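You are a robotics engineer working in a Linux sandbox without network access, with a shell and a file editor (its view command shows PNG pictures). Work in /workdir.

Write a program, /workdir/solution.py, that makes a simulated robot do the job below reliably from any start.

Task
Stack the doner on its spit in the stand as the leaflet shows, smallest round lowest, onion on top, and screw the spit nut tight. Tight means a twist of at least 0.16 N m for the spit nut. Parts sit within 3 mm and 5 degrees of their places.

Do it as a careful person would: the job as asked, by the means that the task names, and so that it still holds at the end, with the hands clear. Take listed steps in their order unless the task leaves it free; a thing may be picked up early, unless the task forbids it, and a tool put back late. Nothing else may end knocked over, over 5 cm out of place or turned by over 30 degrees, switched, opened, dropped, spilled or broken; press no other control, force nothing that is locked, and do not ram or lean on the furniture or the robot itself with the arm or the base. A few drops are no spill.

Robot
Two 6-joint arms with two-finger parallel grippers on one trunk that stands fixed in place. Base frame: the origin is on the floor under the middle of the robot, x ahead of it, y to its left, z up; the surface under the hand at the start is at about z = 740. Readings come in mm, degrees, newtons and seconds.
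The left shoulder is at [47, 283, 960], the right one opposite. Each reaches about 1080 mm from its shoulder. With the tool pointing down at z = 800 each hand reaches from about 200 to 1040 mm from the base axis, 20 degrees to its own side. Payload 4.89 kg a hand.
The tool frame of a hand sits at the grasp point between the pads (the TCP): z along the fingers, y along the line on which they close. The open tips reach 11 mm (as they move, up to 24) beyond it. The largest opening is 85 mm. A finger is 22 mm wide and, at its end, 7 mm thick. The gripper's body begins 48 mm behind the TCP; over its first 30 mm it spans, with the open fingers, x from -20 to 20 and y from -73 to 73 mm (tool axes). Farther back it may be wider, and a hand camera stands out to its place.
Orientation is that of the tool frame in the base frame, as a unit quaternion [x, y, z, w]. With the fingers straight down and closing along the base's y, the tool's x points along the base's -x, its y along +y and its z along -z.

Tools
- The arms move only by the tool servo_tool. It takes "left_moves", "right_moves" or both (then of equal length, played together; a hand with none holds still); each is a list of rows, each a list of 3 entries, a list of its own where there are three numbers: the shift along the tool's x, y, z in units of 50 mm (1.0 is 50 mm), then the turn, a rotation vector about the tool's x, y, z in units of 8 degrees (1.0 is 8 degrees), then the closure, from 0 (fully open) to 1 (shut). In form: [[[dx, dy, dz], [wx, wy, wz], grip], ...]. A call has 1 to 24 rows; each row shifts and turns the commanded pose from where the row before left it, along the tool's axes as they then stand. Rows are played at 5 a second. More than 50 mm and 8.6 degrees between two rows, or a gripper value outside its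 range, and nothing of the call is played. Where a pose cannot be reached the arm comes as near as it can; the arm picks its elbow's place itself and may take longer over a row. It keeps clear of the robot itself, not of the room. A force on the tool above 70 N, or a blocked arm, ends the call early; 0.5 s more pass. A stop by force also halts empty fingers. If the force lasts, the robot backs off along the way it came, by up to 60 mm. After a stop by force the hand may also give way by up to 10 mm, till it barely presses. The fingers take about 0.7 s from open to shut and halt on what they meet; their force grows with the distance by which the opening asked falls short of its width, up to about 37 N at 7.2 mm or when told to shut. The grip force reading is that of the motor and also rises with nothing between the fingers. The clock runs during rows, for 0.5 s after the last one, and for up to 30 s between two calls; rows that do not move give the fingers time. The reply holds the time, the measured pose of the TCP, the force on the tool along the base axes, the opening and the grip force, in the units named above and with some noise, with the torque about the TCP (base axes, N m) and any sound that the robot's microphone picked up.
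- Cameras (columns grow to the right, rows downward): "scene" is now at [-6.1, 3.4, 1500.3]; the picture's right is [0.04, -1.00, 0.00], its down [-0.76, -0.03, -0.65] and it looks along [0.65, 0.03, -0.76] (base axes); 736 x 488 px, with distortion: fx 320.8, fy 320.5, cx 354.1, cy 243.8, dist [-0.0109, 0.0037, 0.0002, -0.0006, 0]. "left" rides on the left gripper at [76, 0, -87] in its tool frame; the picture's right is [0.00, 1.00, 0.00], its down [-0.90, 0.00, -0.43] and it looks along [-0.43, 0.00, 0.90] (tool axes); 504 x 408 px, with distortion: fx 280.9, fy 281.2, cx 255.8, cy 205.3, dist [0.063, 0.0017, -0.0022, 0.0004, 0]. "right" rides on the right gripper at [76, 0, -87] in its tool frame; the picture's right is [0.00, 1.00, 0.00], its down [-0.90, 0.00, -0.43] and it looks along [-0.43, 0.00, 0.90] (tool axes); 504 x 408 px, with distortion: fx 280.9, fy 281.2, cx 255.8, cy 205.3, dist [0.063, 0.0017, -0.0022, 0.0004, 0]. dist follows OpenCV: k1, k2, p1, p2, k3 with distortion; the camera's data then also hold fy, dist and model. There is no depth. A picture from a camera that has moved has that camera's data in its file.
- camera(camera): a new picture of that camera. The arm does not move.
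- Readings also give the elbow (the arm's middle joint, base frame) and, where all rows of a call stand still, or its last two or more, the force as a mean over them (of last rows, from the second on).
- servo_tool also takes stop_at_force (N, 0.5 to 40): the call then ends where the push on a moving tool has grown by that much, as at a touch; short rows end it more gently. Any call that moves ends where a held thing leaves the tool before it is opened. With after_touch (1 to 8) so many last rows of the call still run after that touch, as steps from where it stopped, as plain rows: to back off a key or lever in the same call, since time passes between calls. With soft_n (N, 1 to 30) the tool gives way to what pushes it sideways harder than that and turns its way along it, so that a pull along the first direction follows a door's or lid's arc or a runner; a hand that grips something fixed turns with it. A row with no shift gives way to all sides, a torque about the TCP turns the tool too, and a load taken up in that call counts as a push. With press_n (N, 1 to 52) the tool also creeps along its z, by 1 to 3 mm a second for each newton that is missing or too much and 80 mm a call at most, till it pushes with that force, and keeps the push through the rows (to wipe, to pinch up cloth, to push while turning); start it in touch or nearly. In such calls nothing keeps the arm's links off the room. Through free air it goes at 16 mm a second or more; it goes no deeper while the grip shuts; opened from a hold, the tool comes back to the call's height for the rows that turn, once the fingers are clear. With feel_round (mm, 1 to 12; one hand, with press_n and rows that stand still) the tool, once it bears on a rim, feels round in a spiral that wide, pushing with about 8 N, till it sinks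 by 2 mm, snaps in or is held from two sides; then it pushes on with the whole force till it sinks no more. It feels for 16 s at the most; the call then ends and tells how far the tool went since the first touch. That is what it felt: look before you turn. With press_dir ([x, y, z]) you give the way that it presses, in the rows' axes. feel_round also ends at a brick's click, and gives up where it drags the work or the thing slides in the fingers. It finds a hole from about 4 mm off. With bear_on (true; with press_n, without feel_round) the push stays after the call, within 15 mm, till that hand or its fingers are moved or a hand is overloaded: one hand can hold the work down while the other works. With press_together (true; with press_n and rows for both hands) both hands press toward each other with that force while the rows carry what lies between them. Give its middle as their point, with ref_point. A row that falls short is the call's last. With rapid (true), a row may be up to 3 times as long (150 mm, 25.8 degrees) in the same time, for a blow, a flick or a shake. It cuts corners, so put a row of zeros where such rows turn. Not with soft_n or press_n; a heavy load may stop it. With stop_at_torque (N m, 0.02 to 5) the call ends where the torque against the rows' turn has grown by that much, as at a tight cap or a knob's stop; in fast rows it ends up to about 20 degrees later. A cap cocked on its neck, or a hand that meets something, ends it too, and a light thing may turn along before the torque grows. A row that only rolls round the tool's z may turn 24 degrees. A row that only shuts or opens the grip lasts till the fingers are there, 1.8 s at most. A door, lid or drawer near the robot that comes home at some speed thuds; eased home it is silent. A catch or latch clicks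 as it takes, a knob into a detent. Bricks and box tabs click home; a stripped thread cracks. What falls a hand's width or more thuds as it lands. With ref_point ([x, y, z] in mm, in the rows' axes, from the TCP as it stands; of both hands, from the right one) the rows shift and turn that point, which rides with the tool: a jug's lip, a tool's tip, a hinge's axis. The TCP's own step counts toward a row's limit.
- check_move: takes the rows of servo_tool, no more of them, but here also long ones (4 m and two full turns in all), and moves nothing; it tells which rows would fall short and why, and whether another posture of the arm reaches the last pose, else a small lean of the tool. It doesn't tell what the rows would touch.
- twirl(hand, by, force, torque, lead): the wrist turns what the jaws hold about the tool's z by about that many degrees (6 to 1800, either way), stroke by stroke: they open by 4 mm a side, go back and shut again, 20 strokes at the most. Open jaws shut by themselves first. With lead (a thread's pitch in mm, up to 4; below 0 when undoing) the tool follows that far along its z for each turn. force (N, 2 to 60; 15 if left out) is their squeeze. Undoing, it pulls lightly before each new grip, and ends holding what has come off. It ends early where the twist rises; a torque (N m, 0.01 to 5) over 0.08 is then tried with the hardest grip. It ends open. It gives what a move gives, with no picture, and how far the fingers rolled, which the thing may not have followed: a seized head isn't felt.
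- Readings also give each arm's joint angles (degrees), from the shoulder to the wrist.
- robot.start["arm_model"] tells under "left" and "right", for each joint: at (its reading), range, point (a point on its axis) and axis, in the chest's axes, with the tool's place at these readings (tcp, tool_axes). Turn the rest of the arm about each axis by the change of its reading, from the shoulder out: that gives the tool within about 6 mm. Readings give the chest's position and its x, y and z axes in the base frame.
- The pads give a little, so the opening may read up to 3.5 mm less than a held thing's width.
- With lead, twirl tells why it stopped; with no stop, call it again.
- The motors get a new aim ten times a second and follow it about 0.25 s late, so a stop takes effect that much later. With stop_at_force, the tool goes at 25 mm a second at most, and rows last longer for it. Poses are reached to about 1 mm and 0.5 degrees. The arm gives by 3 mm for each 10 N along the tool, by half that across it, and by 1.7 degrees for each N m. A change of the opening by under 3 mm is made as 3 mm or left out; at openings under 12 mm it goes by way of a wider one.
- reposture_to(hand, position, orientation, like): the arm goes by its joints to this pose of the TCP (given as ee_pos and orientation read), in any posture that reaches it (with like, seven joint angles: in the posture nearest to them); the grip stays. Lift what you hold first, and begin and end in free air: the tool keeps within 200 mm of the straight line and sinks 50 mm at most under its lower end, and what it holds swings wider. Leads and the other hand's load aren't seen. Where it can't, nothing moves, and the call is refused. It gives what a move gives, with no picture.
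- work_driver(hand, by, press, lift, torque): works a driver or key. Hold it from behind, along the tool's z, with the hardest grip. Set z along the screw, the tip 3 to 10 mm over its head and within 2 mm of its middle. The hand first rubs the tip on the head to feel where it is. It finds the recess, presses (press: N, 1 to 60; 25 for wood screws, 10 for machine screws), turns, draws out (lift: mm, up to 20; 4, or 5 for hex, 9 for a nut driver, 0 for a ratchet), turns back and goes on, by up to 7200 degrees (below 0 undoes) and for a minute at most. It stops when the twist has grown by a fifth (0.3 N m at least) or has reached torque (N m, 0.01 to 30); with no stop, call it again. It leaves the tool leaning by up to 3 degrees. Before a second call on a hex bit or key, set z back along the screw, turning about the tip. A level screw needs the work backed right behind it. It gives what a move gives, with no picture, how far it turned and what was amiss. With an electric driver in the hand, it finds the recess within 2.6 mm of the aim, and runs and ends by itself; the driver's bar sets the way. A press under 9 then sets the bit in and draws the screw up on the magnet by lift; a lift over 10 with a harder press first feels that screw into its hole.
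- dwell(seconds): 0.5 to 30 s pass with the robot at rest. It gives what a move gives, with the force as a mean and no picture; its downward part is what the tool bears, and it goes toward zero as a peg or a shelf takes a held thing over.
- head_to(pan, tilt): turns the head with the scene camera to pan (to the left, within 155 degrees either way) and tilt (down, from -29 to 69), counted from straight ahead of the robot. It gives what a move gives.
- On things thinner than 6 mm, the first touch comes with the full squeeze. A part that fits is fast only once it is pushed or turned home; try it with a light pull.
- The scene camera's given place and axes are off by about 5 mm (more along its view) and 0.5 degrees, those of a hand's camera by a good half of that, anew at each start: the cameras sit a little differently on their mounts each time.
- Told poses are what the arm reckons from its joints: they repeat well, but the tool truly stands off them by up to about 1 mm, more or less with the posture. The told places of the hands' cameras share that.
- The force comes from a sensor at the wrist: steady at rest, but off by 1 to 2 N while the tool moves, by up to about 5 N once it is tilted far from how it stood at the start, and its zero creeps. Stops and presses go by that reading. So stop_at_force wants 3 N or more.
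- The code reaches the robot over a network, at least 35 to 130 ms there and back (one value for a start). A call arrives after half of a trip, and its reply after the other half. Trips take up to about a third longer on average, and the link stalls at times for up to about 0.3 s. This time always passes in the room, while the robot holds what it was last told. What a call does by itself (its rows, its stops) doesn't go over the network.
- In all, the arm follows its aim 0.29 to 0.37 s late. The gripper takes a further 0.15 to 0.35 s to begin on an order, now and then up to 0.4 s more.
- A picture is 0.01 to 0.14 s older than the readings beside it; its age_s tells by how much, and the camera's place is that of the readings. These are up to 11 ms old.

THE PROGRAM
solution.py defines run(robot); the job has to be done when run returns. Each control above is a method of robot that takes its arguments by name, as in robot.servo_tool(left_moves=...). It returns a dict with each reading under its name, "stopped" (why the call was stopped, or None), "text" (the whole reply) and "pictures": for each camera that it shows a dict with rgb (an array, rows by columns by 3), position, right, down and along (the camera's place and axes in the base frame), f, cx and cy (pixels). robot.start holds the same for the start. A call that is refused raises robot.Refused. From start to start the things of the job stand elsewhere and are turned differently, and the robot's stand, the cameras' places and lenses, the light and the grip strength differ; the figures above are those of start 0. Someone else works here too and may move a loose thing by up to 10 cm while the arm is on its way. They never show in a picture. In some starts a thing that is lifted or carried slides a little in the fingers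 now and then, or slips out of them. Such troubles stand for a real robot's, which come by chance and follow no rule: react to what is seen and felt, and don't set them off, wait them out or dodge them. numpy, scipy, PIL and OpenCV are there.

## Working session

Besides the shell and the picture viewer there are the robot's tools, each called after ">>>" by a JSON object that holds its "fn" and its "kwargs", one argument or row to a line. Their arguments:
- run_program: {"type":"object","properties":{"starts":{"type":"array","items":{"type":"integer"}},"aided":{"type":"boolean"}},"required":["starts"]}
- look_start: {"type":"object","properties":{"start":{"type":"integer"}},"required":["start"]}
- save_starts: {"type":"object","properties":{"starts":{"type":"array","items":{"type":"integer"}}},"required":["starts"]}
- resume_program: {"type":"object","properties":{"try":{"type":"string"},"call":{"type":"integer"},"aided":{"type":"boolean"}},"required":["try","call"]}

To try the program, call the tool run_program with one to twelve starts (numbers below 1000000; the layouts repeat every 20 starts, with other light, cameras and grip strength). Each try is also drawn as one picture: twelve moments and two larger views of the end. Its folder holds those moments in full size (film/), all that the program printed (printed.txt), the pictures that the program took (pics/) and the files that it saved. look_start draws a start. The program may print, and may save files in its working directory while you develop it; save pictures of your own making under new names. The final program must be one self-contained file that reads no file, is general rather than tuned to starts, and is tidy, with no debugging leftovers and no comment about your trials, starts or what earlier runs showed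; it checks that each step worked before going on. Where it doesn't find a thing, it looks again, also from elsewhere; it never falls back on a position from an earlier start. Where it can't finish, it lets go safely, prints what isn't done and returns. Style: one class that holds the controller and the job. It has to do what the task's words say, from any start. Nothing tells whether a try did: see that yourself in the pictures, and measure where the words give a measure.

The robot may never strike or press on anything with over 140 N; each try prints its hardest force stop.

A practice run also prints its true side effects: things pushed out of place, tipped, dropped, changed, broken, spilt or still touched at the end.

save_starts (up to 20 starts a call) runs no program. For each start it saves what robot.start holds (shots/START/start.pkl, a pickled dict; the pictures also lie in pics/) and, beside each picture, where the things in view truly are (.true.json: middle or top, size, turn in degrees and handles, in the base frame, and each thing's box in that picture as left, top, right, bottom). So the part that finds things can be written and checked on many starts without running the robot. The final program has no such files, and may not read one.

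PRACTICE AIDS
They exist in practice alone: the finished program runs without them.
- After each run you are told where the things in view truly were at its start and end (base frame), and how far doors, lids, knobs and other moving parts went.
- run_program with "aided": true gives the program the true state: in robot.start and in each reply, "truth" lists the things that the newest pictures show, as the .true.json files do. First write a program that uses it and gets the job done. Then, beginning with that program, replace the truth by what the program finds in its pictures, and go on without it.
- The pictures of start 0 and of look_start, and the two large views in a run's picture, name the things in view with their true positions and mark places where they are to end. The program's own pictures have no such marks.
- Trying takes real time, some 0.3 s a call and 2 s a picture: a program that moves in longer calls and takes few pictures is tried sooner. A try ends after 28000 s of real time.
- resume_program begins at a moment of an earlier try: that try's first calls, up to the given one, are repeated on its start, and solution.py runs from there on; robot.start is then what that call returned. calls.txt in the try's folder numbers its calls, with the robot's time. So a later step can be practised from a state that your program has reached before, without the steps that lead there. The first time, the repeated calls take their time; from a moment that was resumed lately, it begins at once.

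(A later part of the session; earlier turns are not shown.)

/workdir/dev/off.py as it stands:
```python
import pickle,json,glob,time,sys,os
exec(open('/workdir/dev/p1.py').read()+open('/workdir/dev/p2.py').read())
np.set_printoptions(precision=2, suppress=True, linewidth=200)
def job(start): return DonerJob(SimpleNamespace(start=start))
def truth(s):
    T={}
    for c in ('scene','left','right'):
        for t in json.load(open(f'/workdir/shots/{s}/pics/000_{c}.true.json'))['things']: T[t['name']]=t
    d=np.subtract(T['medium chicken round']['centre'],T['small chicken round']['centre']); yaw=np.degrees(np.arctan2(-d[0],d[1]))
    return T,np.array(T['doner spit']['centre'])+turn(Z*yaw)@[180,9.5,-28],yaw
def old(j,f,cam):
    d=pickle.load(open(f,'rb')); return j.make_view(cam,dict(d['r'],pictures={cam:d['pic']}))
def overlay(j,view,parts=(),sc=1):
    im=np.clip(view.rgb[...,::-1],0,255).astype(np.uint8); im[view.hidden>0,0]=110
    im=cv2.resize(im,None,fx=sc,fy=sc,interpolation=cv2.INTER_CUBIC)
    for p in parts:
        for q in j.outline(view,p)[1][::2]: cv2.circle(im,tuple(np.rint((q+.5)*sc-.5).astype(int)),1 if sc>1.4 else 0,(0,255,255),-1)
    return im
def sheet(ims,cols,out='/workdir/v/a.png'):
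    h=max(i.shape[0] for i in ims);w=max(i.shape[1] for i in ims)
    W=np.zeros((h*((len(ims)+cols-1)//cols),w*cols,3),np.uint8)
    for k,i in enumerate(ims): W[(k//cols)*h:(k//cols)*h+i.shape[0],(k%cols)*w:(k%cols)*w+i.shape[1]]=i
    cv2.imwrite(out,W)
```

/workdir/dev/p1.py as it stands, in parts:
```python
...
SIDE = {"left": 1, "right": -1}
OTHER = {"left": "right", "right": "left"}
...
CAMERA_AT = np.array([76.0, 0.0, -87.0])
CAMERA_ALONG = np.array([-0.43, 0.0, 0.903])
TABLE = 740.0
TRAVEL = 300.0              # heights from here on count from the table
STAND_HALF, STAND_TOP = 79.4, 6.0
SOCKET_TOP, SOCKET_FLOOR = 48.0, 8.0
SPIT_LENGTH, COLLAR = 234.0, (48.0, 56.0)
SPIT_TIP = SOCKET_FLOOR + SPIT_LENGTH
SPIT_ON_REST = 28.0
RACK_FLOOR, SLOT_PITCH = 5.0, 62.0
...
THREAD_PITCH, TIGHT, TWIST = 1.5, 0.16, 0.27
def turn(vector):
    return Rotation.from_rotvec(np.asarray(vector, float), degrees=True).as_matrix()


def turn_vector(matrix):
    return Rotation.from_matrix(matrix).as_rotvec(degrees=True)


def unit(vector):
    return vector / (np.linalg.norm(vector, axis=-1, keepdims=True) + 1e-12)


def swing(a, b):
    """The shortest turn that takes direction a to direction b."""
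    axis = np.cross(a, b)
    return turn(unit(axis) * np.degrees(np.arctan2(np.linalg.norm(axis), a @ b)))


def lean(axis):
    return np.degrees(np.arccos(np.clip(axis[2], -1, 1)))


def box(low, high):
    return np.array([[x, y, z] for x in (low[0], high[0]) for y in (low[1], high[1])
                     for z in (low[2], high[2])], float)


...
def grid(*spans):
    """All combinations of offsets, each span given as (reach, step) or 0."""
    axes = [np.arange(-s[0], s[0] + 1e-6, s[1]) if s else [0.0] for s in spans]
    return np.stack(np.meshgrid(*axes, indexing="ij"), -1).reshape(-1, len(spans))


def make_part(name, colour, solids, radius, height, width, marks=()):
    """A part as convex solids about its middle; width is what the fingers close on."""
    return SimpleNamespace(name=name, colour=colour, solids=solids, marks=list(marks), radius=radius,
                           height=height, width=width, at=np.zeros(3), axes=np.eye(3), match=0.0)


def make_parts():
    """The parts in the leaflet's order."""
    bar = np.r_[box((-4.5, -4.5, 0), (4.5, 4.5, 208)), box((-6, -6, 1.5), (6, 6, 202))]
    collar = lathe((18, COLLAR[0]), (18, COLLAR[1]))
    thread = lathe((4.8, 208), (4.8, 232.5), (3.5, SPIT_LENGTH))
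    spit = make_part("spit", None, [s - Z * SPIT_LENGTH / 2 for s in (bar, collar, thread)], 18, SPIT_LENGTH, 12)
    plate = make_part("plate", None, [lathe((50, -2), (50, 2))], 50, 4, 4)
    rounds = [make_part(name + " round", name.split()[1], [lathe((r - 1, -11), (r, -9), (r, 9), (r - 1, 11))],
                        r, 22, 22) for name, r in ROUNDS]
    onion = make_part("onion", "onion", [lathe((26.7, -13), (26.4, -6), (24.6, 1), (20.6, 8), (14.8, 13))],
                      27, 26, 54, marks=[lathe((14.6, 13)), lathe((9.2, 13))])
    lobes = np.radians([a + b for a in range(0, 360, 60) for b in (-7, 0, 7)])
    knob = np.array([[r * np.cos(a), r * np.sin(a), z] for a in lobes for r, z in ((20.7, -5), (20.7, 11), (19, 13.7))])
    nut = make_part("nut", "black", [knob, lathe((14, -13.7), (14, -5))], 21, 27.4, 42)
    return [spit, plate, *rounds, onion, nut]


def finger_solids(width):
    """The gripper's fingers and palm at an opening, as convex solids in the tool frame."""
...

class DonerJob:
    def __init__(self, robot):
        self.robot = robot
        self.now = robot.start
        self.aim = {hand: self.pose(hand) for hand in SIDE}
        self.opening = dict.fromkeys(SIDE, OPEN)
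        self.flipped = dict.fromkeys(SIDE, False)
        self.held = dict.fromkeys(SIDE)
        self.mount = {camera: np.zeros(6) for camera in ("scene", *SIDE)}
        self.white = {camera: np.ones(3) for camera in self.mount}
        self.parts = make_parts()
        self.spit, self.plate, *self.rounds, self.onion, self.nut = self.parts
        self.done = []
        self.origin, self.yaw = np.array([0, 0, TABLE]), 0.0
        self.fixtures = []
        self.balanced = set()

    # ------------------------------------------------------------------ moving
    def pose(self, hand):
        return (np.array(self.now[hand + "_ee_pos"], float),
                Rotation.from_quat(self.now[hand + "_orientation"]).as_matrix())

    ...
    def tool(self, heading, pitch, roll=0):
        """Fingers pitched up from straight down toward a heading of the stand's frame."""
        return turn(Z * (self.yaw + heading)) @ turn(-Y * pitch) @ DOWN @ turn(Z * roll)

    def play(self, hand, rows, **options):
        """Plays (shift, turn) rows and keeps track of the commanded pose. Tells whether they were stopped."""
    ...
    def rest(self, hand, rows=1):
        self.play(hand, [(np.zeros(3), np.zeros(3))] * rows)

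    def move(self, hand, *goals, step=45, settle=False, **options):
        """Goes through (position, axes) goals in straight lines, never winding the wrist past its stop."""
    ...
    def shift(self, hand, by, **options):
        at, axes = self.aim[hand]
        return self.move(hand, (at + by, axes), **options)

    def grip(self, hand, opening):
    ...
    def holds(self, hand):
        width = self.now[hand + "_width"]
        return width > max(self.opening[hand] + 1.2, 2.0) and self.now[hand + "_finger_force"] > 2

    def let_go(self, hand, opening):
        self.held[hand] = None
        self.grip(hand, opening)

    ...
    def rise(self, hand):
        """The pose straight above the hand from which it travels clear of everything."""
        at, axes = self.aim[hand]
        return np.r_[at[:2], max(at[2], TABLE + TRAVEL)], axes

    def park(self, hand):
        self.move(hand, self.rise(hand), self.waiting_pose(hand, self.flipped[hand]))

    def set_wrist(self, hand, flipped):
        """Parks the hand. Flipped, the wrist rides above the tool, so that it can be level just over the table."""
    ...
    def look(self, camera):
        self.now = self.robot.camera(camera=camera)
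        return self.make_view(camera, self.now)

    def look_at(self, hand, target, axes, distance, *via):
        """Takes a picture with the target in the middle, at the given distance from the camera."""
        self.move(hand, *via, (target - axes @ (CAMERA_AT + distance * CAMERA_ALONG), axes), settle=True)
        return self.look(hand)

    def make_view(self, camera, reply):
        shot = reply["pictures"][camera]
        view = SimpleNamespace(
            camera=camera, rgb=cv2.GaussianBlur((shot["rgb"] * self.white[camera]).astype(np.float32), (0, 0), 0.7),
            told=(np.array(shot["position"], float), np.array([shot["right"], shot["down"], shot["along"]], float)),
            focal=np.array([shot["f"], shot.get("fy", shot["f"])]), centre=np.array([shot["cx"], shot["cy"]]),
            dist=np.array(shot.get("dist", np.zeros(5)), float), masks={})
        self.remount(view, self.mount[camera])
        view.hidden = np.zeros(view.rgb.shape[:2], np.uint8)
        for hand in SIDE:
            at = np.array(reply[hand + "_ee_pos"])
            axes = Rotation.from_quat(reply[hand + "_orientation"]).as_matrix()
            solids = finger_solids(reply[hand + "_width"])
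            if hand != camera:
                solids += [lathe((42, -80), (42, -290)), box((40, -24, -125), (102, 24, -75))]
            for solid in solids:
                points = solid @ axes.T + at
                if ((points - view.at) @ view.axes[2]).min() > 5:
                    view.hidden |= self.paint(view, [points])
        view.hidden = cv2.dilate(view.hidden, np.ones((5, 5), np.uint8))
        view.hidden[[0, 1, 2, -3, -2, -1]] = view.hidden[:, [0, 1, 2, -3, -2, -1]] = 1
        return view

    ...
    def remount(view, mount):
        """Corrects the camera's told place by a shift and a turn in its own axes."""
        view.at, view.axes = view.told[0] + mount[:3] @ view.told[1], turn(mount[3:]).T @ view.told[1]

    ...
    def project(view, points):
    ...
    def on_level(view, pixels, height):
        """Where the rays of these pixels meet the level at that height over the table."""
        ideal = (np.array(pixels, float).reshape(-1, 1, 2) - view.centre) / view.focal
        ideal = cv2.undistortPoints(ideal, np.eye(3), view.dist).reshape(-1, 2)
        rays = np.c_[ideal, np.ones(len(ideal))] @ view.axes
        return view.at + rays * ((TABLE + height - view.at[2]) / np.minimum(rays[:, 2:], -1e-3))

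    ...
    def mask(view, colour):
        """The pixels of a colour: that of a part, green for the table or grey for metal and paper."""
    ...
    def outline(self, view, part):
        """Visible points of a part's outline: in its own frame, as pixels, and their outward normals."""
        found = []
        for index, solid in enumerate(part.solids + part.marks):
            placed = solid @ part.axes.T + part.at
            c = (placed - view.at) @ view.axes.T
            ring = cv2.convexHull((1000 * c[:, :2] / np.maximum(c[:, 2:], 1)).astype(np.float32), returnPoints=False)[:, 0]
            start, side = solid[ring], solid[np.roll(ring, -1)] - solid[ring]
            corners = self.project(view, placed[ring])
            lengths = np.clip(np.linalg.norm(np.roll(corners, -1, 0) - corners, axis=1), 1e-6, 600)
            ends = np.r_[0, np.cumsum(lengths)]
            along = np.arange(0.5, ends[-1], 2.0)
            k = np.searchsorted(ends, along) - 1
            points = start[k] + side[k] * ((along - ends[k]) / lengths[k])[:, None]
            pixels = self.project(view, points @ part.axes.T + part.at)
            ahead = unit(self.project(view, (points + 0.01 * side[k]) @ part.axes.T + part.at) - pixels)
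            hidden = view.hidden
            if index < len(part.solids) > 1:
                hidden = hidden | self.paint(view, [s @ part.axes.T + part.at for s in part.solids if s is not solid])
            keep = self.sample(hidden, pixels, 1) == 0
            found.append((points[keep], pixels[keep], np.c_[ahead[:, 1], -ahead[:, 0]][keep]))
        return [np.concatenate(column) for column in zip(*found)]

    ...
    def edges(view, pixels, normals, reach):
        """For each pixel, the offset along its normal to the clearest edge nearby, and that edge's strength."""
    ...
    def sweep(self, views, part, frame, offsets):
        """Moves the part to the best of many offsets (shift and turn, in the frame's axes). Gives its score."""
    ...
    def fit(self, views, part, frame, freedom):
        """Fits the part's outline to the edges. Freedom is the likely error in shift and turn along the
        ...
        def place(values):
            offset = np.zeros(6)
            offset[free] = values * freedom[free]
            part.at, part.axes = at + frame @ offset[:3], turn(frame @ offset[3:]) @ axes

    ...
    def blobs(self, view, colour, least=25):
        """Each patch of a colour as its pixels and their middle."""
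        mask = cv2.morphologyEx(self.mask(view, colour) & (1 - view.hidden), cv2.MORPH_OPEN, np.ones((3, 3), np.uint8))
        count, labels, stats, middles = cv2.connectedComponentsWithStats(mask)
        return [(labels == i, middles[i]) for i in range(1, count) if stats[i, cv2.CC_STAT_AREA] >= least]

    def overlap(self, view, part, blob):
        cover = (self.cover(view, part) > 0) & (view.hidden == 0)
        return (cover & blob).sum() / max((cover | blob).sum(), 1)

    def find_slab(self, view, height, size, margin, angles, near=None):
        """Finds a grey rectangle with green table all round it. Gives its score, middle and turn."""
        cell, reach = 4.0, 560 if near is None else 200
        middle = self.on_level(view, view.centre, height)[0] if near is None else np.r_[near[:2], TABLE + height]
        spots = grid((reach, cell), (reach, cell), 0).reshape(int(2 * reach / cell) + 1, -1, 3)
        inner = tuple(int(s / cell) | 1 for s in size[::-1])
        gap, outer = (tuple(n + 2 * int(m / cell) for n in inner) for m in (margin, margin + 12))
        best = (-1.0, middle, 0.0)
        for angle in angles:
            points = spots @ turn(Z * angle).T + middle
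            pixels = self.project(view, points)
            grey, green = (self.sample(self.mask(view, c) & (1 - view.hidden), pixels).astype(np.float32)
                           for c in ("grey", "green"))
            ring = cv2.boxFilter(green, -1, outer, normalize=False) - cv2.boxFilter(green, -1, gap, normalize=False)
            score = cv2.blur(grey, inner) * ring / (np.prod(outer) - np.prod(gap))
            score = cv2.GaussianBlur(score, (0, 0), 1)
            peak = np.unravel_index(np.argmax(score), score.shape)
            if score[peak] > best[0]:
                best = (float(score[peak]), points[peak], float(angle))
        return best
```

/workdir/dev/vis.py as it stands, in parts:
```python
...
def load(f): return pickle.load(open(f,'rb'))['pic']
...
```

View /workdir/v/a.png

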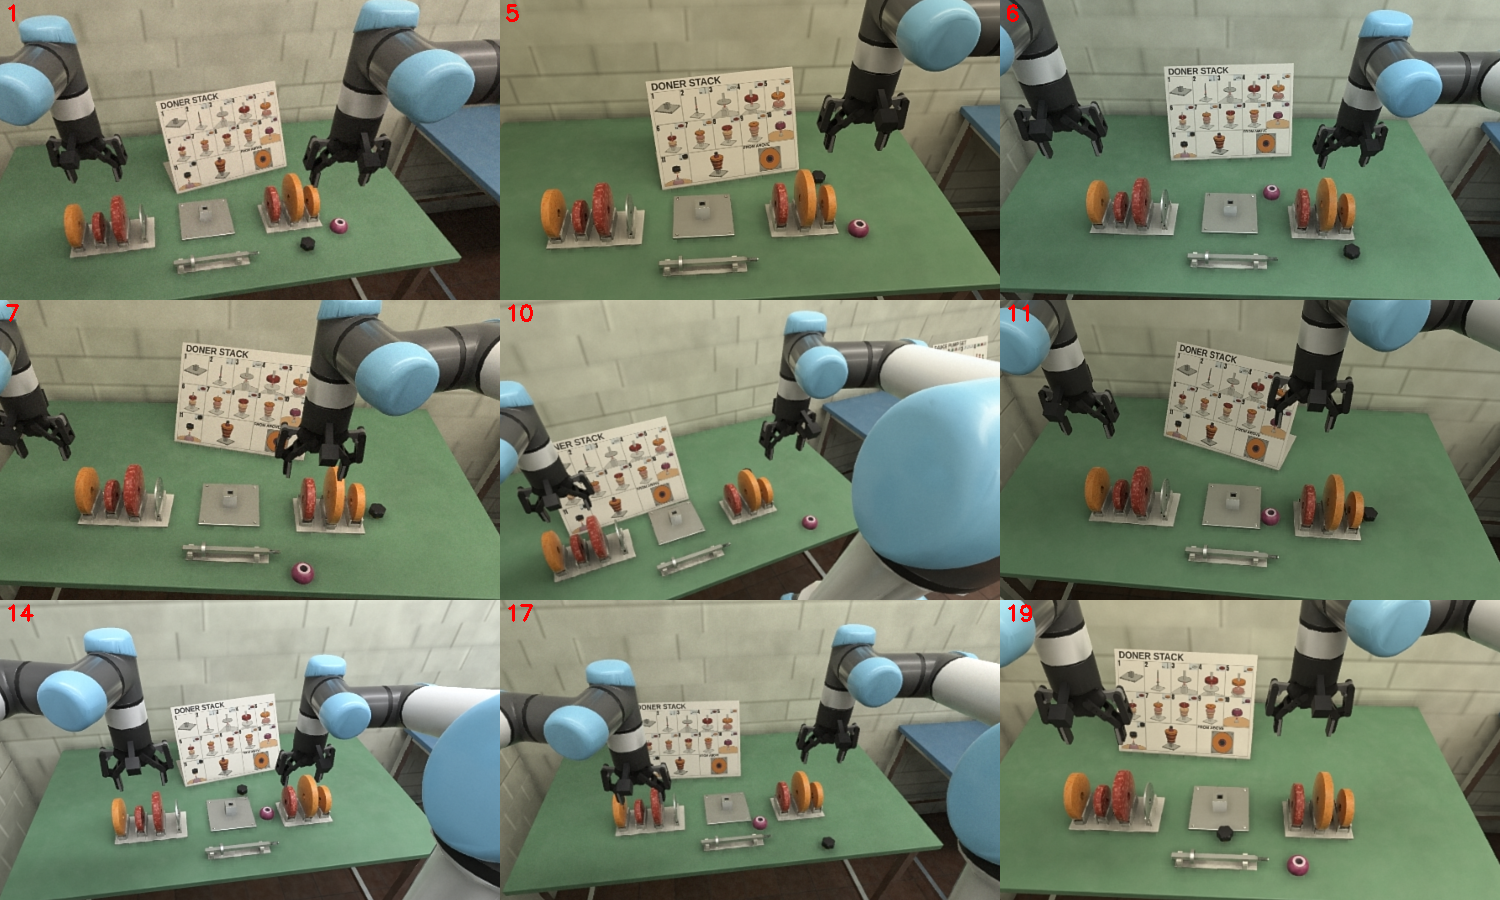

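```bash
cd /workdir/dev; python3 - <<'E'
s=open('p1.py').read()
s=s.replace('''        self.now = self.robot.camera(camera=camera)
        return self.make_view(camera, self.now)
''','''        return self.make_view(camera, self.robot.camera(camera=camera)["pictures"][camera])
''')
s=s.replace('''    def make_view(self, camera, reply):
        shot = reply["pictures"][camera]
''','''    def make_view(self, camera, shot):
''')
s=s.replace('''            at = np.array(reply[hand + "_ee_pos"])
            axes = Rotation.from_quat(reply[hand + "_orientation"]).as_matrix()
            solids = finger_solids(reply[hand + "_width"])
''','''            at, axes = self.pose(hand)
            solids = finger_solids(self.now[hand + "_width"])
''')
s=s.replace('''    def find_slab(self, view, height, size, margin, angles, near=None):
        """Finds a grey rectangle with green table all round it. Gives its score, middle and turn."""
        cell, reach = 4.0, 560 if near is None else 200
        middle = self.on_level(view, view.centre, height)[0] if near is None else np.r_[near[:2], TABLE + height]
''','''    def find_slab(self, view, middle, reach, size, margin, angles):
        """Finds a grey rectangle with green table all round it. Gives its score, middle and turn."""
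        cell = 4.0
''')
s=s.replace('''height=height, width=width, at=np.zeros(3), axes=np.eye(3), match=0.0)''','''height=height, width=width, at=np.zeros(3), axes=np.eye(3), match=0.0, grasp=None)''')
s=s.replace('''def make_parts():''','''def placed(part, at, axes):
    """A copy of a part at another place."""
    return SimpleNamespace(**{**vars(part), "at": np.array(at, float), "axes": axes})


def make_parts():''')
s=s.replace('''            placed = solid @ part.axes.T + part.at
            c = (placed - view.at) @ view.axes.T''','''            world = solid @ part.axes.T + part.at
            c = (world - view.at) @ view.axes.T''').replace('self.project(view, placed[ring])','self.project(view, world[ring])')
s=s.replace('''        self.fixtures = []
        self.balanced = set()
''','''        self.tip = None
        self.fixtures = []
        self.stack_views = {}
        self.balanced = set()
''')
s=s.replace('''class DonerJob:''','''def hand_points(width):
    """Points on a gripper, its camera and its wrist in the tool frame, each with a radius."""
    solids = finger_solids(width) + [box((40, -24, -125), (102, 24, -75))]
    points = np.unique(np.concatenate([(s[:, None] + s).reshape(-1, 3) / 2 for s in solids]).round(), axis=0)
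    return np.r_[np.c_[points, np.zeros(len(points))], [(0, 0, -z, 43) for z in range(115, 270, 15)]]


def distance(points, obstacle):
    """From points to a box of three half sizes or a cylinder of two, given with its middle and axes."""
    at, axes, half = obstacle
    local = np.abs((points - at) @ axes)
    if len(half) == 2:
        local = np.stack([np.hypot(local[..., 0], local[..., 1]), local[..., 2]], -1)
    beyond = local - half
    return np.linalg.norm(np.maximum(beyond, 0), axis=-1) + np.minimum(beyond.max(-1), 0)


class DonerJob:''')
open('p1.py','w').write(s)
E
cat > p2.py <<'E'
    # ------------------------------------------------------------------ finding things

    def scene_views(self):
        """Pictures of the head camera: as it stands, then turned to other sides."""
        yield self.look("scene")
        pan, tilt = self.now["head pan, tilt"]
        for other in (pan - 20, pan + 20, pan):
            self.robot.head_to(pan=other, tilt=tilt)
            self.now = self.robot.dwell(seconds=0.5)
            yield self.look("scene")

    def stand_in(self, view):
        """The stand's base plate as this picture shows it, or None."""
        if view.camera == "scene":
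            search = (self.on_level(view, view.centre, STAND_TOP)[0], 560, (150, 150), 8, np.arange(-44, 45, 4))
        else:
            search = (self.at(0, 0, STAND_TOP), 160, (150, 150), 8, self.yaw + np.arange(-4, 5, 2))
        score, at, yaw = self.find_slab(view, *search)
        stand = make_part("stand", None, [box((-STAND_HALF, -STAND_HALF, 0), (STAND_HALF, STAND_HALF, 0))], 0, 0, 0)
        stand.at, stand.axes = at, turn(Z * yaw)
        self.sweep([view], stand, np.eye(3), grid((6, 2), (6, 2), 0, 0, 0, (3, 1.5)))
        if score < 0.4 or self.fit([view], stand, np.eye(3), (5, 5, 0 if view.camera == "scene" else 4, 0, 0, 3)) < 0.4:
            return None
        if view.camera not in self.balanced:
            colour = np.median(view.rgb[self.cover(view, stand) > 0], axis=0)
            self.white[view.camera] = colour.mean() / colour
            self.balanced.add(view.camera)
        return stand

    def find_stand(self):
        for view in self.scene_views():
            stand = self.stand_in(view)
            if stand:
                self.origin, self.yaw = np.r_[stand.at[:2], TABLE], turn_vector(stand.axes)[2]
                return
        raise RuntimeError("the stand is not in sight")

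    def calibrate(self, hand, attitudes):
        """Views the stand from several sides and solves for its place and for the camera's on its mount."""
        views = []
        for attitude in attitudes:
            via = [] if attitude != attitudes[0] else [(self.at(-120, SIDE[hand] * 60, TRAVEL), self.aim[hand][1])]
            view = self.look_at(hand, self.at(0, 0, 0), self.tool(*attitude), 300, *via)
            stand = self.stand_in(view)
            if stand:
                views.append((view, stand))
                self.origin, self.yaw = np.r_[stand.at[:2], TABLE], turn_vector(stand.axes)[2]
        self.park(hand)
        if len(views) < 3:
            raise RuntimeError(f"the {hand} camera does not see the stand")
        return self.solve_mount(hand, views)

    def solve_mount(self, hand, views):
        def misses(values):
            out = [values[4:7] / 3, values[7:] / 0.3, [(values[2] - TABLE - STAND_TOP) / 0.02]]
            for view, points, goal, normals in matches:
                self.remount(view, values[4:])
                out.append(((self.project(view, points @ turn(Z * values[3]).T + values[:3]) - goal) * normals).sum(1))
            return np.concatenate(out)

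        values = np.r_[self.at(0, 0, STAND_TOP), self.yaw, np.zeros(6)]
        for _ in range(3):
            matches = []
            for view, stand in views:
                points, pixels, normals = self.outline(view, stand)
                offset, strength = self.edges(view, pixels, normals, 2)
                clear = strength > 10
                matches.append((view, points[clear], (pixels + offset[:, None] * normals)[clear], normals[clear]))
            values = least_squares(misses, values, loss="soft_l1", f_scale=0.4).x
            for view, stand in views:
                stand.at, stand.axes = values[:3], turn(Z * values[3])
        self.mount[hand] = values[4:]
        return np.r_[values[:2], values[3]]

    def find_rounds(self, view):
        """Matches each patch of meat with the round that would look so, standing in a rack beside the stand."""
        frame = turn(Z * self.yaw)
        for colour in ("lamb", "chicken"):
            for blob, middle in self.blobs(view, colour, 400):
                guesses = []
                for part in self.rounds:
                    guess = placed(part, self.on_level(view, middle, RACK_FLOOR + part.radius)[0], frame @ turn(X * 90))
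                    if part.colour == colour and abs((guess.at - self.origin) @ frame[:, 0]) < 130:
                        self.sweep([view], guess, frame, grid((12, 2), (6, 1.5), 0, 0, 0, 0))
                        guesses.append((self.overlap(view, guess, blob), guess, part))
                if guesses:
                    match, guess, part = max(guesses, key=lambda g: g[0])
                    if match > max(0.7, part.match) and part not in self.done:
                        self.fit([view], guess, frame, (4, 4, 0, 0, 0, 0))
                        part.at, part.axes, part.match = guess.at, guess.axes, match

    def find_plate(self, views):
        """Tries the free slots next to the rounds for the plate."""
        frame, found = turn(Z * self.yaw), [part for part in self.rounds if part.match]
        for part in found:
            for side in (-1, 1):
                at = np.r_[(part.at + side * SLOT_PITCH * frame[:, 1])[:2], TABLE + RACK_FLOOR + self.plate.radius]
                if min(np.linalg.norm((at - other.at)[:2]) for other in found) > SLOT_PITCH / 2:
                    guess = placed(self.plate, at, part.axes)
                    score = self.sweep(views, guess, frame, grid((3, 1), (3, 1), 0, 0, 0, 0))
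                    if score > max(0.5, self.plate.match):
                        self.plate.at, self.plate.axes, self.plate.match = guess.at, guess.axes, score

    def survey_racks(self):
        """Looks at both sides of the stand until the plate and all rounds are found."""
        views, discs = [], [self.plate, *self.rounds]
        for y, pitch in ((280, 45), (220, 35), (340, 55)):
            for hand, side in SIDE.items():
                views.append(self.look_at(hand, self.at(-30, side * y, 60), self.tool(0, pitch, 180), 300))
                self.find_rounds(views[-1])
            self.find_plate(views)
            if all(part.match for part in discs):
                break
        for part in discs:
            if not part.match:
                raise RuntimeError(f"the {part.name} is not in sight")
            foot = np.r_[part.at[:2], TABLE]
            self.fixtures += [(foot, turn(Z * self.yaw), half) for half in ((60, 42, 4), (46, 22, 37))]

    def spit_in(self, view):
        """The spit as it lies in this picture, tried both ways round, or None."""
        score, at, angle = self.find_slab(view, self.at(-130, 0, 20), 280, (20, 200), 16, np.arange(-90, 90, 5))
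        guesses = []
        for way in (0, 180):
            frame = turn(Z * (angle + way))
            guess = placed(self.spit, np.r_[at[:2], TABLE + SPIT_ON_REST], frame @ turn(X * 90))
            guesses.append((self.sweep([view], guess, frame, grid((14, 2), (24, 3), 0, 0, 0, (4.5, 1.5))), guess))
        return max(guesses, key=lambda g: g[0])[1] if score > 0.3 else None

    def spot(self, view, part):
        """Looks for the onion or the nut standing on the table, and notes its place if it is there."""
        best = 0.5
        for blob, middle in self.blobs(view, part.colour):
            guess = placed(part, self.on_level(view, middle, part.height / 2)[0], np.eye(3))
            if np.linalg.norm(guess.at - self.origin) > 650 or self.overlap(view, guess, blob) < 0.3:
                continue
            self.sweep([view], guess, np.eye(3), grid((8, 2), (8, 2), 0, 0, 0, (20, 20) if part is self.nut else 0))
            cover = self.cover(view, guess)
            around = cv2.dilate(cover, np.ones((9, 9), np.uint8)) > cover | view.hidden
            match = self.overlap(view, guess, blob)
            if match > best and around.any() and self.mask(view, "green")[around].mean() > 0.3:
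                best, part.at, part.axes, part.match = match, guess.at, guess.axes, match
        return best > 0.5

    def search(self, hand, part):
        """Looks for the onion or the nut with the head camera, then with the hand's from several places."""
        self.park(hand)
        if self.spot(self.look("scene"), part):
            return
        for x, y in ((-40, -280), (60, -150), (0, 0), (-150, -100), (-120, -400), (60, -400), (-100, 120)):
            self.move(hand, (self.at(x, y, TRAVEL + 30), self.tool(0, 0)), settle=True)
            if self.spot(self.look(hand), part):
                return
        raise RuntimeError(f"the {part.name} is not in sight")

    def seat(self, part):
        """The height of a part's middle in the finished stack."""
        if part is self.spit:
            return SOCKET_FLOOR + SPIT_LENGTH / 2
        below = self.parts[1:[other.name for other in self.parts].index(part.name)]
        return SOCKET_FLOOR + COLLAR[1] + sum(other.height for other in below) + part.height / 2

    def on_axis(self, height):
        """The point of the standing spit's axis at a height."""
        foot = self.at(0, 0, SOCKET_TOP)
        share = np.clip((height - SOCKET_TOP) / (SPIT_TIP - SOCKET_TOP), 0, 1)
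        return np.r_[(foot if self.tip is None else foot + share * (self.tip - foot))[:2], TABLE + height]

    def watch(self, hand, height=SPIT_TIP + 20):
        """Sets a free, flipped hand beside the stand, clear of the other's way, with its camera on the spit."""
        axes = self.tool(-SIDE[hand] * 60, 72, 180)
        at = self.at(0, 0, height) - axes @ (CAMERA_AT + 280 * CAMERA_ALONG)
        if np.linalg.norm(at - self.aim[hand][0]) > 3:
            self.move(hand, self.rise(hand), (np.r_[at[:2], max(at[2], TABLE + TRAVEL)], axes), (at, axes), settle=True)

    def find_tip(self):
        """Fits the bare upper end of the standing spit to the last picture of the stack from either hand."""
        top = max([SPIT_TIP - 110] + [self.seat(part) + part.height / 2 for part in self.done[1:]])
        bar, _, thread = (solid + Z * self.seat(self.spit) for solid in self.spit.solids)
        solids = [np.c_[s[:, :2], np.maximum(s[:, 2], top) - SPIT_TIP] for s in (bar, thread) if s[:, 2].max() > top]
        end = placed(make_part("tip", None, solids, 5, 0, 0), self.on_axis(SPIT_TIP), turn(Z * self.yaw))
        views = list(self.stack_views.values())
        if self.tip is None:
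            self.sweep(views, end, np.eye(3), grid((5, 1), (5, 1), (3, 1.5), 0, 0, 0))
        share = self.fit(views, end, np.eye(3), (1.5, 1.5, 1, 0, 0, 0))
        if share > 0.4:
            self.tip = end.at
        return share > 0.4

    def measure_grasp(self, hand):
        """Finds with both hand cameras where the held part sits between the pads."""
        part, (at, axes) = self.held[hand], self.pose(hand)
        part.at, part.axes = at + axes @ part.grasp[0], axes @ part.grasp[1]
        views = [self.look(camera) for camera in SIDE]
        disc = part is self.plate or part in self.rounds
        self.sweep(views, part, axes, grid((12, 1.5), 0, (12, 1.5), 0, 0 if disc else (12, 2), 0))
        if part is self.nut:
            self.sweep(views, part, part.axes, grid(0, 0, 0, 0, 0, (30, 5)))
        if self.fit(views, part, axes, (3, 0.5, 3, 1, 3, 4 if part is self.nut else 0.3)) > 0.3:
            part.grasp = axes.T @ (part.at - at), axes.T @ part.axes

    def sits_on_stack(self, part):
        """Whether the last pictures of the stack show the part level at its place."""
        views, height = list(self.stack_views.values()), self.seat(part)
        guess = placed(part, self.on_axis(height), np.eye(3))
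        self.sweep(views, guess, np.eye(3), grid((3, 1.5), (3, 1.5), (9, 1.5), 0, 0, 0))
        share = self.fit(views, guess, np.eye(3), (2, 2, 2, 2, 2, 0))
        part.at, part.axes = guess.at, guess.axes
        return share > 0.3 and abs(guess.at[2] - TABLE - height) < 3 and lean(guess.axes[:, 2]) < 5

E
cat > p3.py <<'E'
    # ------------------------------------------------------------------ taking things

    def obstacles(self, part):
        """What a hand that reaches for the part has to keep clear of."""
        found = self.fixtures + [(self.origin, turn(Z * self.yaw), half)
                                 for half in ((STAND_HALF, STAND_HALF, STAND_TOP), (18, 18, SOCKET_TOP))]
        if self.spit in self.done:
            found.append((self.origin, np.eye(3), (9, SPIT_TIP)))
        found += [(other.at, other.axes, (other.radius, other.height / 2))
                  for other in self.parts[1:] if other is not part and other.match]
        behind = max(STAND_HALF, (part.at - self.origin) @ turn(Z * self.yaw)[:, 0] + part.radius + 20)
        for swivel in (-15, 15):
            easel = turn(Z * (self.yaw + swivel)) @ turn(Y * 27)
            foot = self.at(behind, (part.at - self.origin) @ turn(Z * self.yaw)[:, 1], 0)
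            found.append((foot + easel @ (50, 0, 150), easel, (50, 300, 150)))
        return found

    def clearance(self, hand, at, axes, width, obstacles):
        """The least gap between the hand and the obstacles as it comes in along its own axis."""
        points = hand_points(width)
        world, radii = points[:, :3] @ axes.T + at, points[:, 3]
        wrist = at - 242 * axes[:, 2]
        inward = np.array([60, SIDE[hand] * 420, wrist[2]]) - wrist
        inward = unit(inward - axes[:, 2] * (inward @ axes[:, 2]))
        world = np.r_[world, wrist + np.outer((35, 70, 105), inward)]
        radii = np.r_[radii, 50, 50, 55]
        path = world - np.array([0, 20, 45, 75, 110, 150])[:, None, None] * axes[:, 2]
        return min((distance(path, obstacle) - radii).min() for obstacle in obstacles)

    def grasp_from_above(self, hand, part):
        """The grasp of the onion or the nut that keeps the hand clearest, leaning only if it has to."""
        obstacles, best = self.obstacles(part), None
        for tilt in (0, 10, -10, 20, -20, 30, -30):
            for roll in range(-135, 136, 15):
                axes = self.tool(0, 0, roll) @ turn(Y * tilt)
                if part is self.nut:
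                    at = part.at + 4.5 * Z - 11 * axes[:, 2]
                else:
                    at = part.at + (0.17 * abs(tilt) - 7) * Z - 16 * axes[:, 2]
                gap = self.clearance(hand, at, axes, part.width + 16, obstacles)
                score = min(gap, 12) + 0.2 * min(gap, 25) - 0.2 * abs(tilt) - 0.01 * abs(roll)
                if best is None or score > best[0]:
                    best = (score, at, axes)
            if best[0] > 16 - 0.2 * abs(tilt):
                break
        return best[1:]

    def grasp_of_disc(self, part):
        """The grasp of a disc by its faces. Small ones are taken from low down, between their neighbours."""
        radii = (50, 56, 62, 68)
        pitch, depth = (70, 4) if part is self.plate else (np.interp(part.radius, radii, (75, 65, 60, 45)),
                                                           np.interp(part.radius, radii, (2, 6, 8, 12)))
        axes = self.tool(0, pitch, 180)
        return part.at - (part.radius - depth) * axes[:, 2], axes

    def grasp_of_spit(self):
        """The grasp at the spit's middle, leaning so that the hand clears the table once the spit is upright."""
        along = self.spit.axes[:, 2]
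        across = unit(np.cross(Z, along))
        forward = -(0.5 * along + 0.866 * np.cross(along, across))
        back = max(12, 30 - (self.spit.at[2] - TABLE) * 1.15)
        return self.spit.at - back * forward, np.c_[np.cross(across, forward), across, forward]

    def approach(self, hand, at, axes, opening, back):
        """Comes down from the travel height to a point on the line of a grasp, and takes a picture there."""
        near = at - back * axes[:, 2]
        if np.linalg.norm(self.aim[hand][0] - near) > 25:
            high = near - axes[:, 2] * (TABLE + TRAVEL - near[2]) / -axes[2, 2] if axes[2, 2] < -0.8 else near
            self.move(hand, self.rise(hand), (np.r_[high[:2], TABLE + TRAVEL], axes))
        self.opening[hand] = opening
        self.move(hand, (near, axes), settle=True)
        return self.look(hand)

    def take(self, hand, part, at, axes, squeeze=0):
        """Feels its way to the grasp and shuts. Backs off and raises an error if the part is not there."""
        start = self.aim[hand][0]
        self.move(hand, (at - 55 * axes[:, 2], axes))
        blocked = self.move(hand, (at, axes), stop_at_force=6)
        if not blocked or np.linalg.norm(self.pose(hand)[0] - at) < 3:
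            opening = self.opening[hand]
            self.grip(hand, squeeze)
            if self.holds(hand) and abs(self.now[hand + "_width"] - part.width) < 5:
                at, axes = self.pose(hand)
                part.grasp = (axes.T @ (part.at - at)) * (1, 0, 1), axes.T @ part.axes
                self.held[hand] = part
                return
            self.grip(hand, opening)
        self.move(hand, (start, axes))
        raise InterruptedError(f"the {hand} hand did not get hold of the {part.name}")

    def pick_spit(self, hand):
        spit = next((found for found in map(self.spit_in, self.scene_views()) if found), None)
        if spit:
            above = self.look_at(hand, spit.at, self.tool(0, 0), 300, self.rise(hand),
                                 (np.r_[spit.at[:2], TABLE + TRAVEL], self.tool(0, 0)))
            spit = self.spit_in(above)
        if not spit:
            raise InterruptedError("the spit is not in sight")
        self.fit([above], spit, spit.axes, (3, 1, 3, 0, 2, 0))
        self.spit.at, self.spit.axes = spit.at, spit.axes
        near = self.approach(hand, *self.grasp_of_spit(), 40, 70)
        if self.fit([above, near], self.spit, spit.axes, (3, 3, 3, 1, 2, 0)) < 0.4:
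            raise InterruptedError("the spit is not where it was")
        self.fixtures.append((np.r_[self.spit.at[:2], TABLE], self.spit.axes, (16, 22, 110)))
        self.take(hand, self.spit, *self.grasp_of_spit())
        self.shift(hand, 40 * Z, step=15)

    def pick_disc(self, hand, part):
        view = self.approach(hand, *self.grasp_of_disc(part), part.width + 9, 60)
        guess, frame = placed(part, part.at, part.axes), turn(Z * self.yaw)
        self.sweep([view], guess, frame, grid((4, 2), (3, 0.75), 0, 0, 0, 0))
        if self.fit([view], guess, frame, (2, 2, 0, 1, 0, 0)) < 0.35:
            raise InterruptedError(f"the {part.name} is not where it was")
        part.at = guess.at
        self.take(hand, part, *self.grasp_of_disc(part))
        self.shift(hand, 35 * Z, step=10)

    def pick_loose(self, hand, part):
        if not part.match:
            self.search(hand, part)
        at, axes = self.grasp_from_above(hand, part)
        for back in (260, 80):
            before, view = part.at, self.approach(hand, at, axes, part.width + 16, back)
            if not self.spot(view, part) or (back < 100 and np.linalg.norm(part.at - before) > 10):
                part.match = 0
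                raise InterruptedError(f"the {part.name} is not where it was")
            self.fit([view], part, np.eye(3), (2, 2, 0, 0, 0, 10 if part is self.nut else 0))
            at, axes = self.grasp_from_above(hand, part) if back > 100 else (at + part.at - before, axes)
        self.take(hand, part, at, axes, 0 if part is self.nut else part.width - 6)
        self.shift(hand, -40 * axes[:, 2], step=15)
        self.shift(hand, axes[:, 2] * (TABLE + TRAVEL - self.aim[hand][0][2]) / axes[2, 2], step=30)

    # ------------------------------------------------------------------ building

    def upright(self, hand, height, axes):
        """The pose nearest to these axes that holds the part upright on the spit's axis, its middle at a height."""
        offset, part_axes = self.held[hand].grasp
        up = axes @ part_axes[:, 2]
        axes = swing(up * np.sign(up[2]), Z) @ axes
        return self.on_axis(height) - axes @ offset, axes

    def height_of(self, hand):
        at, axes = self.pose(hand)
        return (at + axes @ self.held[hand].grasp[0])[2] - TABLE

    def lower(self, hand, axes, mouth, goal, enough, force):
        """Lowers the held part from just over the height at which it starts to engage, till it meets something.
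        If that is too early, it lifts the part, measures again and tries a little to the side."""
        for attempt, nudge in enumerate(((0, 0), (0, 0), (1, 0), (-1, 0), (0, 1), (0, -1), (2, 1), (-2, -1))):
            self.move(hand, self.upright(hand, mouth + 22, axes), step=20, settle=True)
            if attempt < 2 or attempt % 2 == 0:
                self.measure_grasp(hand)
            poses = [self.upright(hand, height, axes) for height in (mouth + 6, goal)]
            start, end = [(at + 1.5 * np.r_[nudge, 0], axes) for at, axes in poses]
            self.move(hand, start, settle=True)
            self.move(hand, end, stop_at_force=force)
            if self.height_of(hand) < enough:
                return
        raise RuntimeError(f"the {self.held[hand].name} does not go into its place")

    def install_spit(self):
        hand, axes, middle = "right", self.tool(0, 60), SPIT_LENGTH / 2
        self.pick_spit(hand)
        self.move(hand, (np.r_[self.aim[hand][0][:2], TABLE + 230], self.aim[hand][1]), step=30)
        self.move(hand, self.upright(hand, SOCKET_TOP + middle + 65, axes), step=25)
        self.watch("left", SOCKET_TOP + 70)
        self.lower(hand, axes, SOCKET_TOP + middle, SOCKET_FLOOR + middle - 5, SOCKET_FLOOR + middle + 3, 8)
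        self.let_go(hand, 40)
        self.shift(hand, -70 * self.aim[hand][1][:, 2])

    def check_spit(self):
        """Looks at the standing spit from both sides and notes where its tip is."""
        self.watch("left")
        self.set_wrist("right", True)
        self.watch("right")
        self.stack_views = {hand: self.look(hand) for hand in SIDE}
        return self.find_tip() and np.linalg.norm(self.tip - self.at(0, 0, SPIT_TIP)) < 8

    def install_disc(self, part):
        hand = "left" if (part.at - self.origin) @ turn(Z * self.yaw)[:, 1] > 0 else "right"
        side, seat = SIDE[hand], self.seat(part)
        self.watch(OTHER[hand])
        self.pick_disc(hand, part)
        self.move(hand, self.rise(hand), step=25)
        mouth = SPIT_TIP + part.height / 2
        at, axes = self.upright(hand, mouth + 40, self.tool(-side * 35, 90, 180 + side * 90))
        self.move(hand, (at - 110 * axes[:, 2], axes), (at, axes), step=25)
        self.lower(hand, axes, mouth, seat + (5 if part is self.plate else 8), seat + 18, 6)
        self.shift(hand, 5 * Z)
        self.let_go(hand, part.width + 10)
        self.shift(hand, -50 * axes[:, 2], step=8)
        self.shift(hand, -30 * axes[:, 2], settle=True)
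        self.stack_views = {camera: self.look(camera) for camera in SIDE}
        self.move(hand, self.rise(hand))

    def set_on_top(self, part, goal, enough, force):
        """Takes the onion or the nut with the right hand and sets it over the spit's tip."""
        hand = "right"
        self.watch("left")
        if self.flipped[hand]:
            self.set_wrist(hand, False)
        self.pick_loose(hand, part)
        up = self.aim[hand][1].T @ Z
        axes = self.tool(0, 0, 0 if up[0] < 0.01 else 90) @ swing(up, -Z)
        mouth = SPIT_TIP + part.height / 2
        self.move(hand, self.upright(hand, mouth + 35, axes), step=30)
        self.lower(hand, axes, mouth, goal, enough, force)
        self.let_go(hand, part.width + 18)
        self.shift(hand, 50 * Z, settle=True)
        self.stack_views = {camera: self.look(camera) for camera in SIDE}

    def spin(self, hand, angle, step, lead=0.0, **options):
        """Turns the hand about its own axis, following a thread of that lead."""
        count = int(np.ceil(abs(angle) / step))
        return self.play(hand, [(Z * lead * angle / 360 / count, Z * angle / count)] * count, **options)

    def twist(self, hand):
        self.rest(hand, 2)
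        return self.now[hand + "_wrist_torque"][2]

    def screw_nut(self):
        """Runs the nut down in strokes and tightens it in small steps. Gives the twist that it then takes."""
        hand, nut = "right", self.nut
        first = self.tool(0, 0, self.now[hand + "_joint angles"][0] * -1 - 160)
        height = SPIT_TIP - 5 + nut.height / 2 + 15.5
        self.move(hand, (self.on_axis(height + 45), first))
        self.move(hand, (self.on_axis(height), first), stop_at_force=5)
        for stroke in range(14):
            self.grip(hand, 0)
            if not self.holds(hand):
                raise InterruptedError("the nut is not on the spit")
            slack, began = self.twist(hand), self.aim[hand][1]
            if stroke < 7:
                seated = self.spin(hand, 300, 24, THREAD_PITCH, stop_at_torque=0.1)
            else:
                seated = self.spin(hand, 240, 7, THREAD_PITCH, stop_at_torque=0.06)
            turned = (turn_vector(began.T @ self.aim[hand][1])[2] + 10) % 360 - 10
            twist = abs(self.twist(hand) - slack)
            while (seated or twist > 0.1) and twist < TWIST and turned < 310:
                self.spin(hand, 4, 4)
                turned, twist = turned + 4, abs(self.twist(hand) - slack)
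            self.grip(hand, nut.width + 18)
            if twist >= TWIST:
                self.shift(hand, 60 * Z)
                return twist
            self.spin(hand, -turned, 24)
        self.shift(hand, 60 * Z)
        raise RuntimeError("the nut does not get tight")

    def install(self, part):
        """One try at a part. Tells whether it then sits in its place."""
        if part is self.spit:
            self.install_spit()
            return self.check_spit()
        if part is self.nut:
            middle = SPIT_TIP + part.height / 2
            self.set_on_top(part, middle - 10, middle - 3, 4)
            print(f"the nut is tight at {self.screw_nut():.2f} N m")
            return True
        if part is self.onion:
            self.set_on_top(part, self.seat(part) - 3, self.seat(part) + 4, 5)
        else:
            self.install_disc(part)
        return self.sits_on_stack(part)

    # ------------------------------------------------------------------ the job

    def prepare(self):
        self.find_stand()
        self.set_wrist("left", True)
        left = self.calibrate("left", [(0, 45, 180), (-35, 50, 180), (0, 40, 105), (0, 40, 255), (-10, 70, 180)])
        right = self.calibrate("right", [(0, 0, 0), (0, 10, 100), (0, 10, -100), (30, 25, 0), (0, 20, 0)])
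        x, y, self.yaw = (left + right) / 2
        self.origin = np.array([x, y, TABLE])
        view = self.look("scene")
        for part in (self.onion, self.nut):
            self.spot(view, part)

    def retreat(self, hand):
        if self.aim[hand][0][2] < TABLE + TRAVEL - 5:
            self.shift(hand, -40 * self.aim[hand][1][:, 2], step=15)
        self.park(hand)

    def build(self):
        self.prepare()
        for part in self.parts:
            if part is self.plate:
                self.survey_racks()
            for _ in range(5):
                try:
                    if self.install(part):
                        break
                    raise RuntimeError(f"the {part.name} does not sit in its place")
                except InterruptedError as trouble:
                    print(f"{trouble}; trying again")
                    for hand in SIDE:
                        self.retreat(hand)
            else:
                raise RuntimeError(f"the {part.name} could not be put in its place")
            self.done.append(part)
            if part is not self.spit and part is not self.nut:
                self.find_tip()

    def run(self):
        try:
            self.build()
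        except (RuntimeError, self.robot.Refused) as trouble:
            print(f"stopping: {trouble}")
        for hand in SIDE:
            self.retreat(hand)
        missing = [part.name for part in self.parts if part not in self.done]
        print("not done: " + ", ".join(missing) if missing else "the doner is stacked and the nut is tight")


def run(robot):
    DonerJob(robot).run()
E
python3 - <<'E'
s=open('/workdir/dev/p1.py').read()
s=s.replace('''    return SimpleNamespace(name=name, colour=colour, solids=solids,''','''    return SimpleNamespace(name=name, colour=colour, solids=solids,''')
open('/workdir/dev/p1.py','w').write(s)
s=open('/workdir/dev/off.py').read()
s=s.replace("open('/workdir/dev/p2.py').read())","open('/workdir/dev/p2.py').read()+open('/workdir/dev/p3.py').read())")
s=s.replace('''    d=pickle.load(open(f,'rb')); return j.make_view(cam,dict(d['r'],pictures={cam:d['pic']}))''','''    d=pickle.load(open(f,'rb')); p=d['pic']; now=dict(j.now)
    for h in SIDE: now[h+'_ee_pos']=[0,0,3000]
    if cam!='scene':
        C=np.array([p['right'],p['down'],p['along']]).T; Ct=np.array([[0,1,0],[-.903,0,-.4295],[-.4295,0,.903]]).T
        R=Rotation.from_matrix(C@Ct.T); now[cam+'_orientation']=R.as_quat(); now[cam+'_ee_pos']=np.array(p['position'])-R.as_matrix()@CAMERA_AT; now[cam+'_width']=w
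    j.now=now; return j.make_view(cam,p)''').replace("def old(j,f,cam)","def old(j,f,cam,w=85)")
open('/workdir/dev/off.py','w').write(s)
E
cat > t1.py <<'E'
from off import *
for s in range(20):
    st=pickle.load(open(f'../shots/{s}/start.pkl','rb')); j=job(st); T,o,yaw=truth(s); t=time.time()
    v=j.make_view('scene',st['pictures']['scene']); sd=j.stand_in(v)
    j.origin,j.yaw=np.r_[sd.at[:2],TABLE],turn_vector(sd.axes)[2]
    v=j.make_view('scene',st['pictures']['scene']); e=sd.at[:2]-o[:2]
    sp=j.spit_in(v)
    print(s,e,'spit',sp and ((sp.at-T['doner spit']['centre'])[:2]-e,(sp.axes[:,2]@turn(Z*yaw))[:2]),end=' ')
    for p,n in((j.onion,'cored onion half'),(j.nut,'spit nut')):
        print(p.name,j.spot(v,p) and ((p.at-T[n]['centre'])[:2]-e,round(p.match,2)),end=' ')
    print(round(time.time()-t,1))
st=pickle.load(open('../shots/3/start.pkl','rb')); j=job(st); j.origin=np.array([680,10,740.]); R='../runs/004_start3/'
for h in('left','right'):
    vs=[old(j,R+h+'_%s.pkl'%n,h) for n in('cal0','cal1','cal2','cal4','flip')]
    vs=[(v,j.stand_in(v)) for v in vs]; print([s is not None for v,s in vs])
    t=time.time();print(j.solve_mount(h,[x for x in vs if x[1]]),j.mount[h],time.time()-t)
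vs=[old(j,R+h+'_rack0.pkl',h) for h in('left','right')]; t=time.time()
for v in vs: j.find_rounds(v)
j.find_plate(vs);print(time.time()-t)
for p in j.parts[1:8]: print(p.name,p.at,round(p.match,2))
sheet([overlay(j,v,j.parts[1:8]) for v in vs],2)
E
python3 t1.py 2>&1 | sed 's/array//g;s/np.float64//g'
```

```text
0 [-1.5   2.03] spit (([-12.17,  -0.58]), ([-0.04,  1.  ])) onion False nut (([1.69, 6.88]), (0.61)) 0.3
1 [-10.33  -0.76] spit (([-12.45,   1.1 ]), ([ 0.02, -1.  ])) onion False nut (([-0.86,  0.79]), (0.54)) 0.3
2 [1.74 5.3 ] spit (([-12.55,   3.79]), ([ 0.01, -1.  ])) onion False nut (([-2.71, -1.57]), (0.61)) 0.3
3 [-4.22  9.53] spit (([-12.02,  -1.1 ]), ([-0.02,  1.  ])) onion False nut (([ 1.25, -0.52]), (0.67)) 0.3
4 [-7.46  2.18] spit (([-9.84, -0.06]), ([ 0.1, -1. ])) onion False nut (([-3.54,  2.72]), (0.64)) 0.3
5 [-7.98  4.22] spit (([-8.05, -0.34]), ([ 0.05, -1.  ])) onion False nut False 0.3
6 [ 0.19 -0.41] spit (([0.4 , 1.97]), ([ 0.03, -1.  ])) onion False nut (([ 3.5, -1.5]), (0.61)) 0.3
7 [ 0.54 -5.78] spit (([1.46, 1.9 ]), ([-0.02, -1.  ])) onion False nut (([0.59, 0.84]), (0.63)) 0.3
8 [ 9.36 -3.29] spit (([-14.12,   5.98]), ([0.01, 1.  ])) onion False nut (([-5.75, -0.16]), (0.67)) 0.3
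9 [ 3.51 -3.69] spit (([319.31,  15.28]), ([0.23, 0.97])) onion False nut (([-6.25,  0.26]), (0.61)) 0.3
10 [-1.11  0.22] spit (([ 5.25, -5.72]), ([ 0.02, -1.  ])) onion False nut False 0.3
11 [11.24  6.32] spit (([-12.29,  -3.27]), ([ 0.02, -1.  ])) onion False nut (([ 2.71, -4.18]), (0.51)) 0.3
12 [-5.78  3.  ] spit (([-10.35, -10.11]), ([ 0.02, -1.  ])) onion False nut (([-0.97,  1.51]), (0.66)) 0.3
13 [-10.2    6.42] spit (([-8.11, -2.56]), ([ 0.02, -1.  ])) onion False nut (([-0.81,  6.91]), (0.56)) 0.3
14 [-3.7   4.47] spit (([ 377.79, -174.51]), ([-0.33,  0.94])) onion False nut (([-6.39,  6.04]), (0.54)) 0.3
15 [  0.94 -10.67] spit (([-3.95,  0.34]), ([ 0.08, -1.  ])) onion False nut False 0.3
16 [-19.1   -9.61] spit (([-8.16,  4.5 ]), ([-0.02, -1.  ])) onion False nut (([-1.48,  3.15]), (0.58)) 0.3
17 [19.58  3.22] spit (([358.12, 233.12]), ([-0.18, -0.98])) onion False nut False 0.3
18 [ -6.93 -10.89] spit (([0.13, 2.27]), ([-0.02, -1.  ])) onion False nut (([-0.63,  0.04]), (0.54)) 0.3
19 [4.64 3.49] spit (([-7.8 , -2.46]), ([ 0.1 , -0.99])) onion False nut (([ 3.17, -0.64]), (0.72)) 0.3
[True, True, True, True, True]
[677.68   7.44  -0.16] [ 1.   -3.4  -1.35 -0.25 -0.06  0.4 ] 0.12413716316223145
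[True, True, True, True, True]
[678.14   7.38   0.22] [-1.9   1.08 -3.85  0.02  0.27 -0.29] 0.10029935836791992
0.11387276649475098
plate [646.8  190.56 795.  ] 0.71
small lamb round [645.44 314.69 789.  ] 0.82
small chicken round [ 647.64 -315.94  795.  ] 0.85
medium lamb round [645.8  249.56 801.  ] 0.79
medium chicken round [646.75 375.57 807.  ] 0.85
large lamb round [0. 0. 0.] 0.0
large chicken round [ 649.21 -255.86  819.  ] 0.92
```

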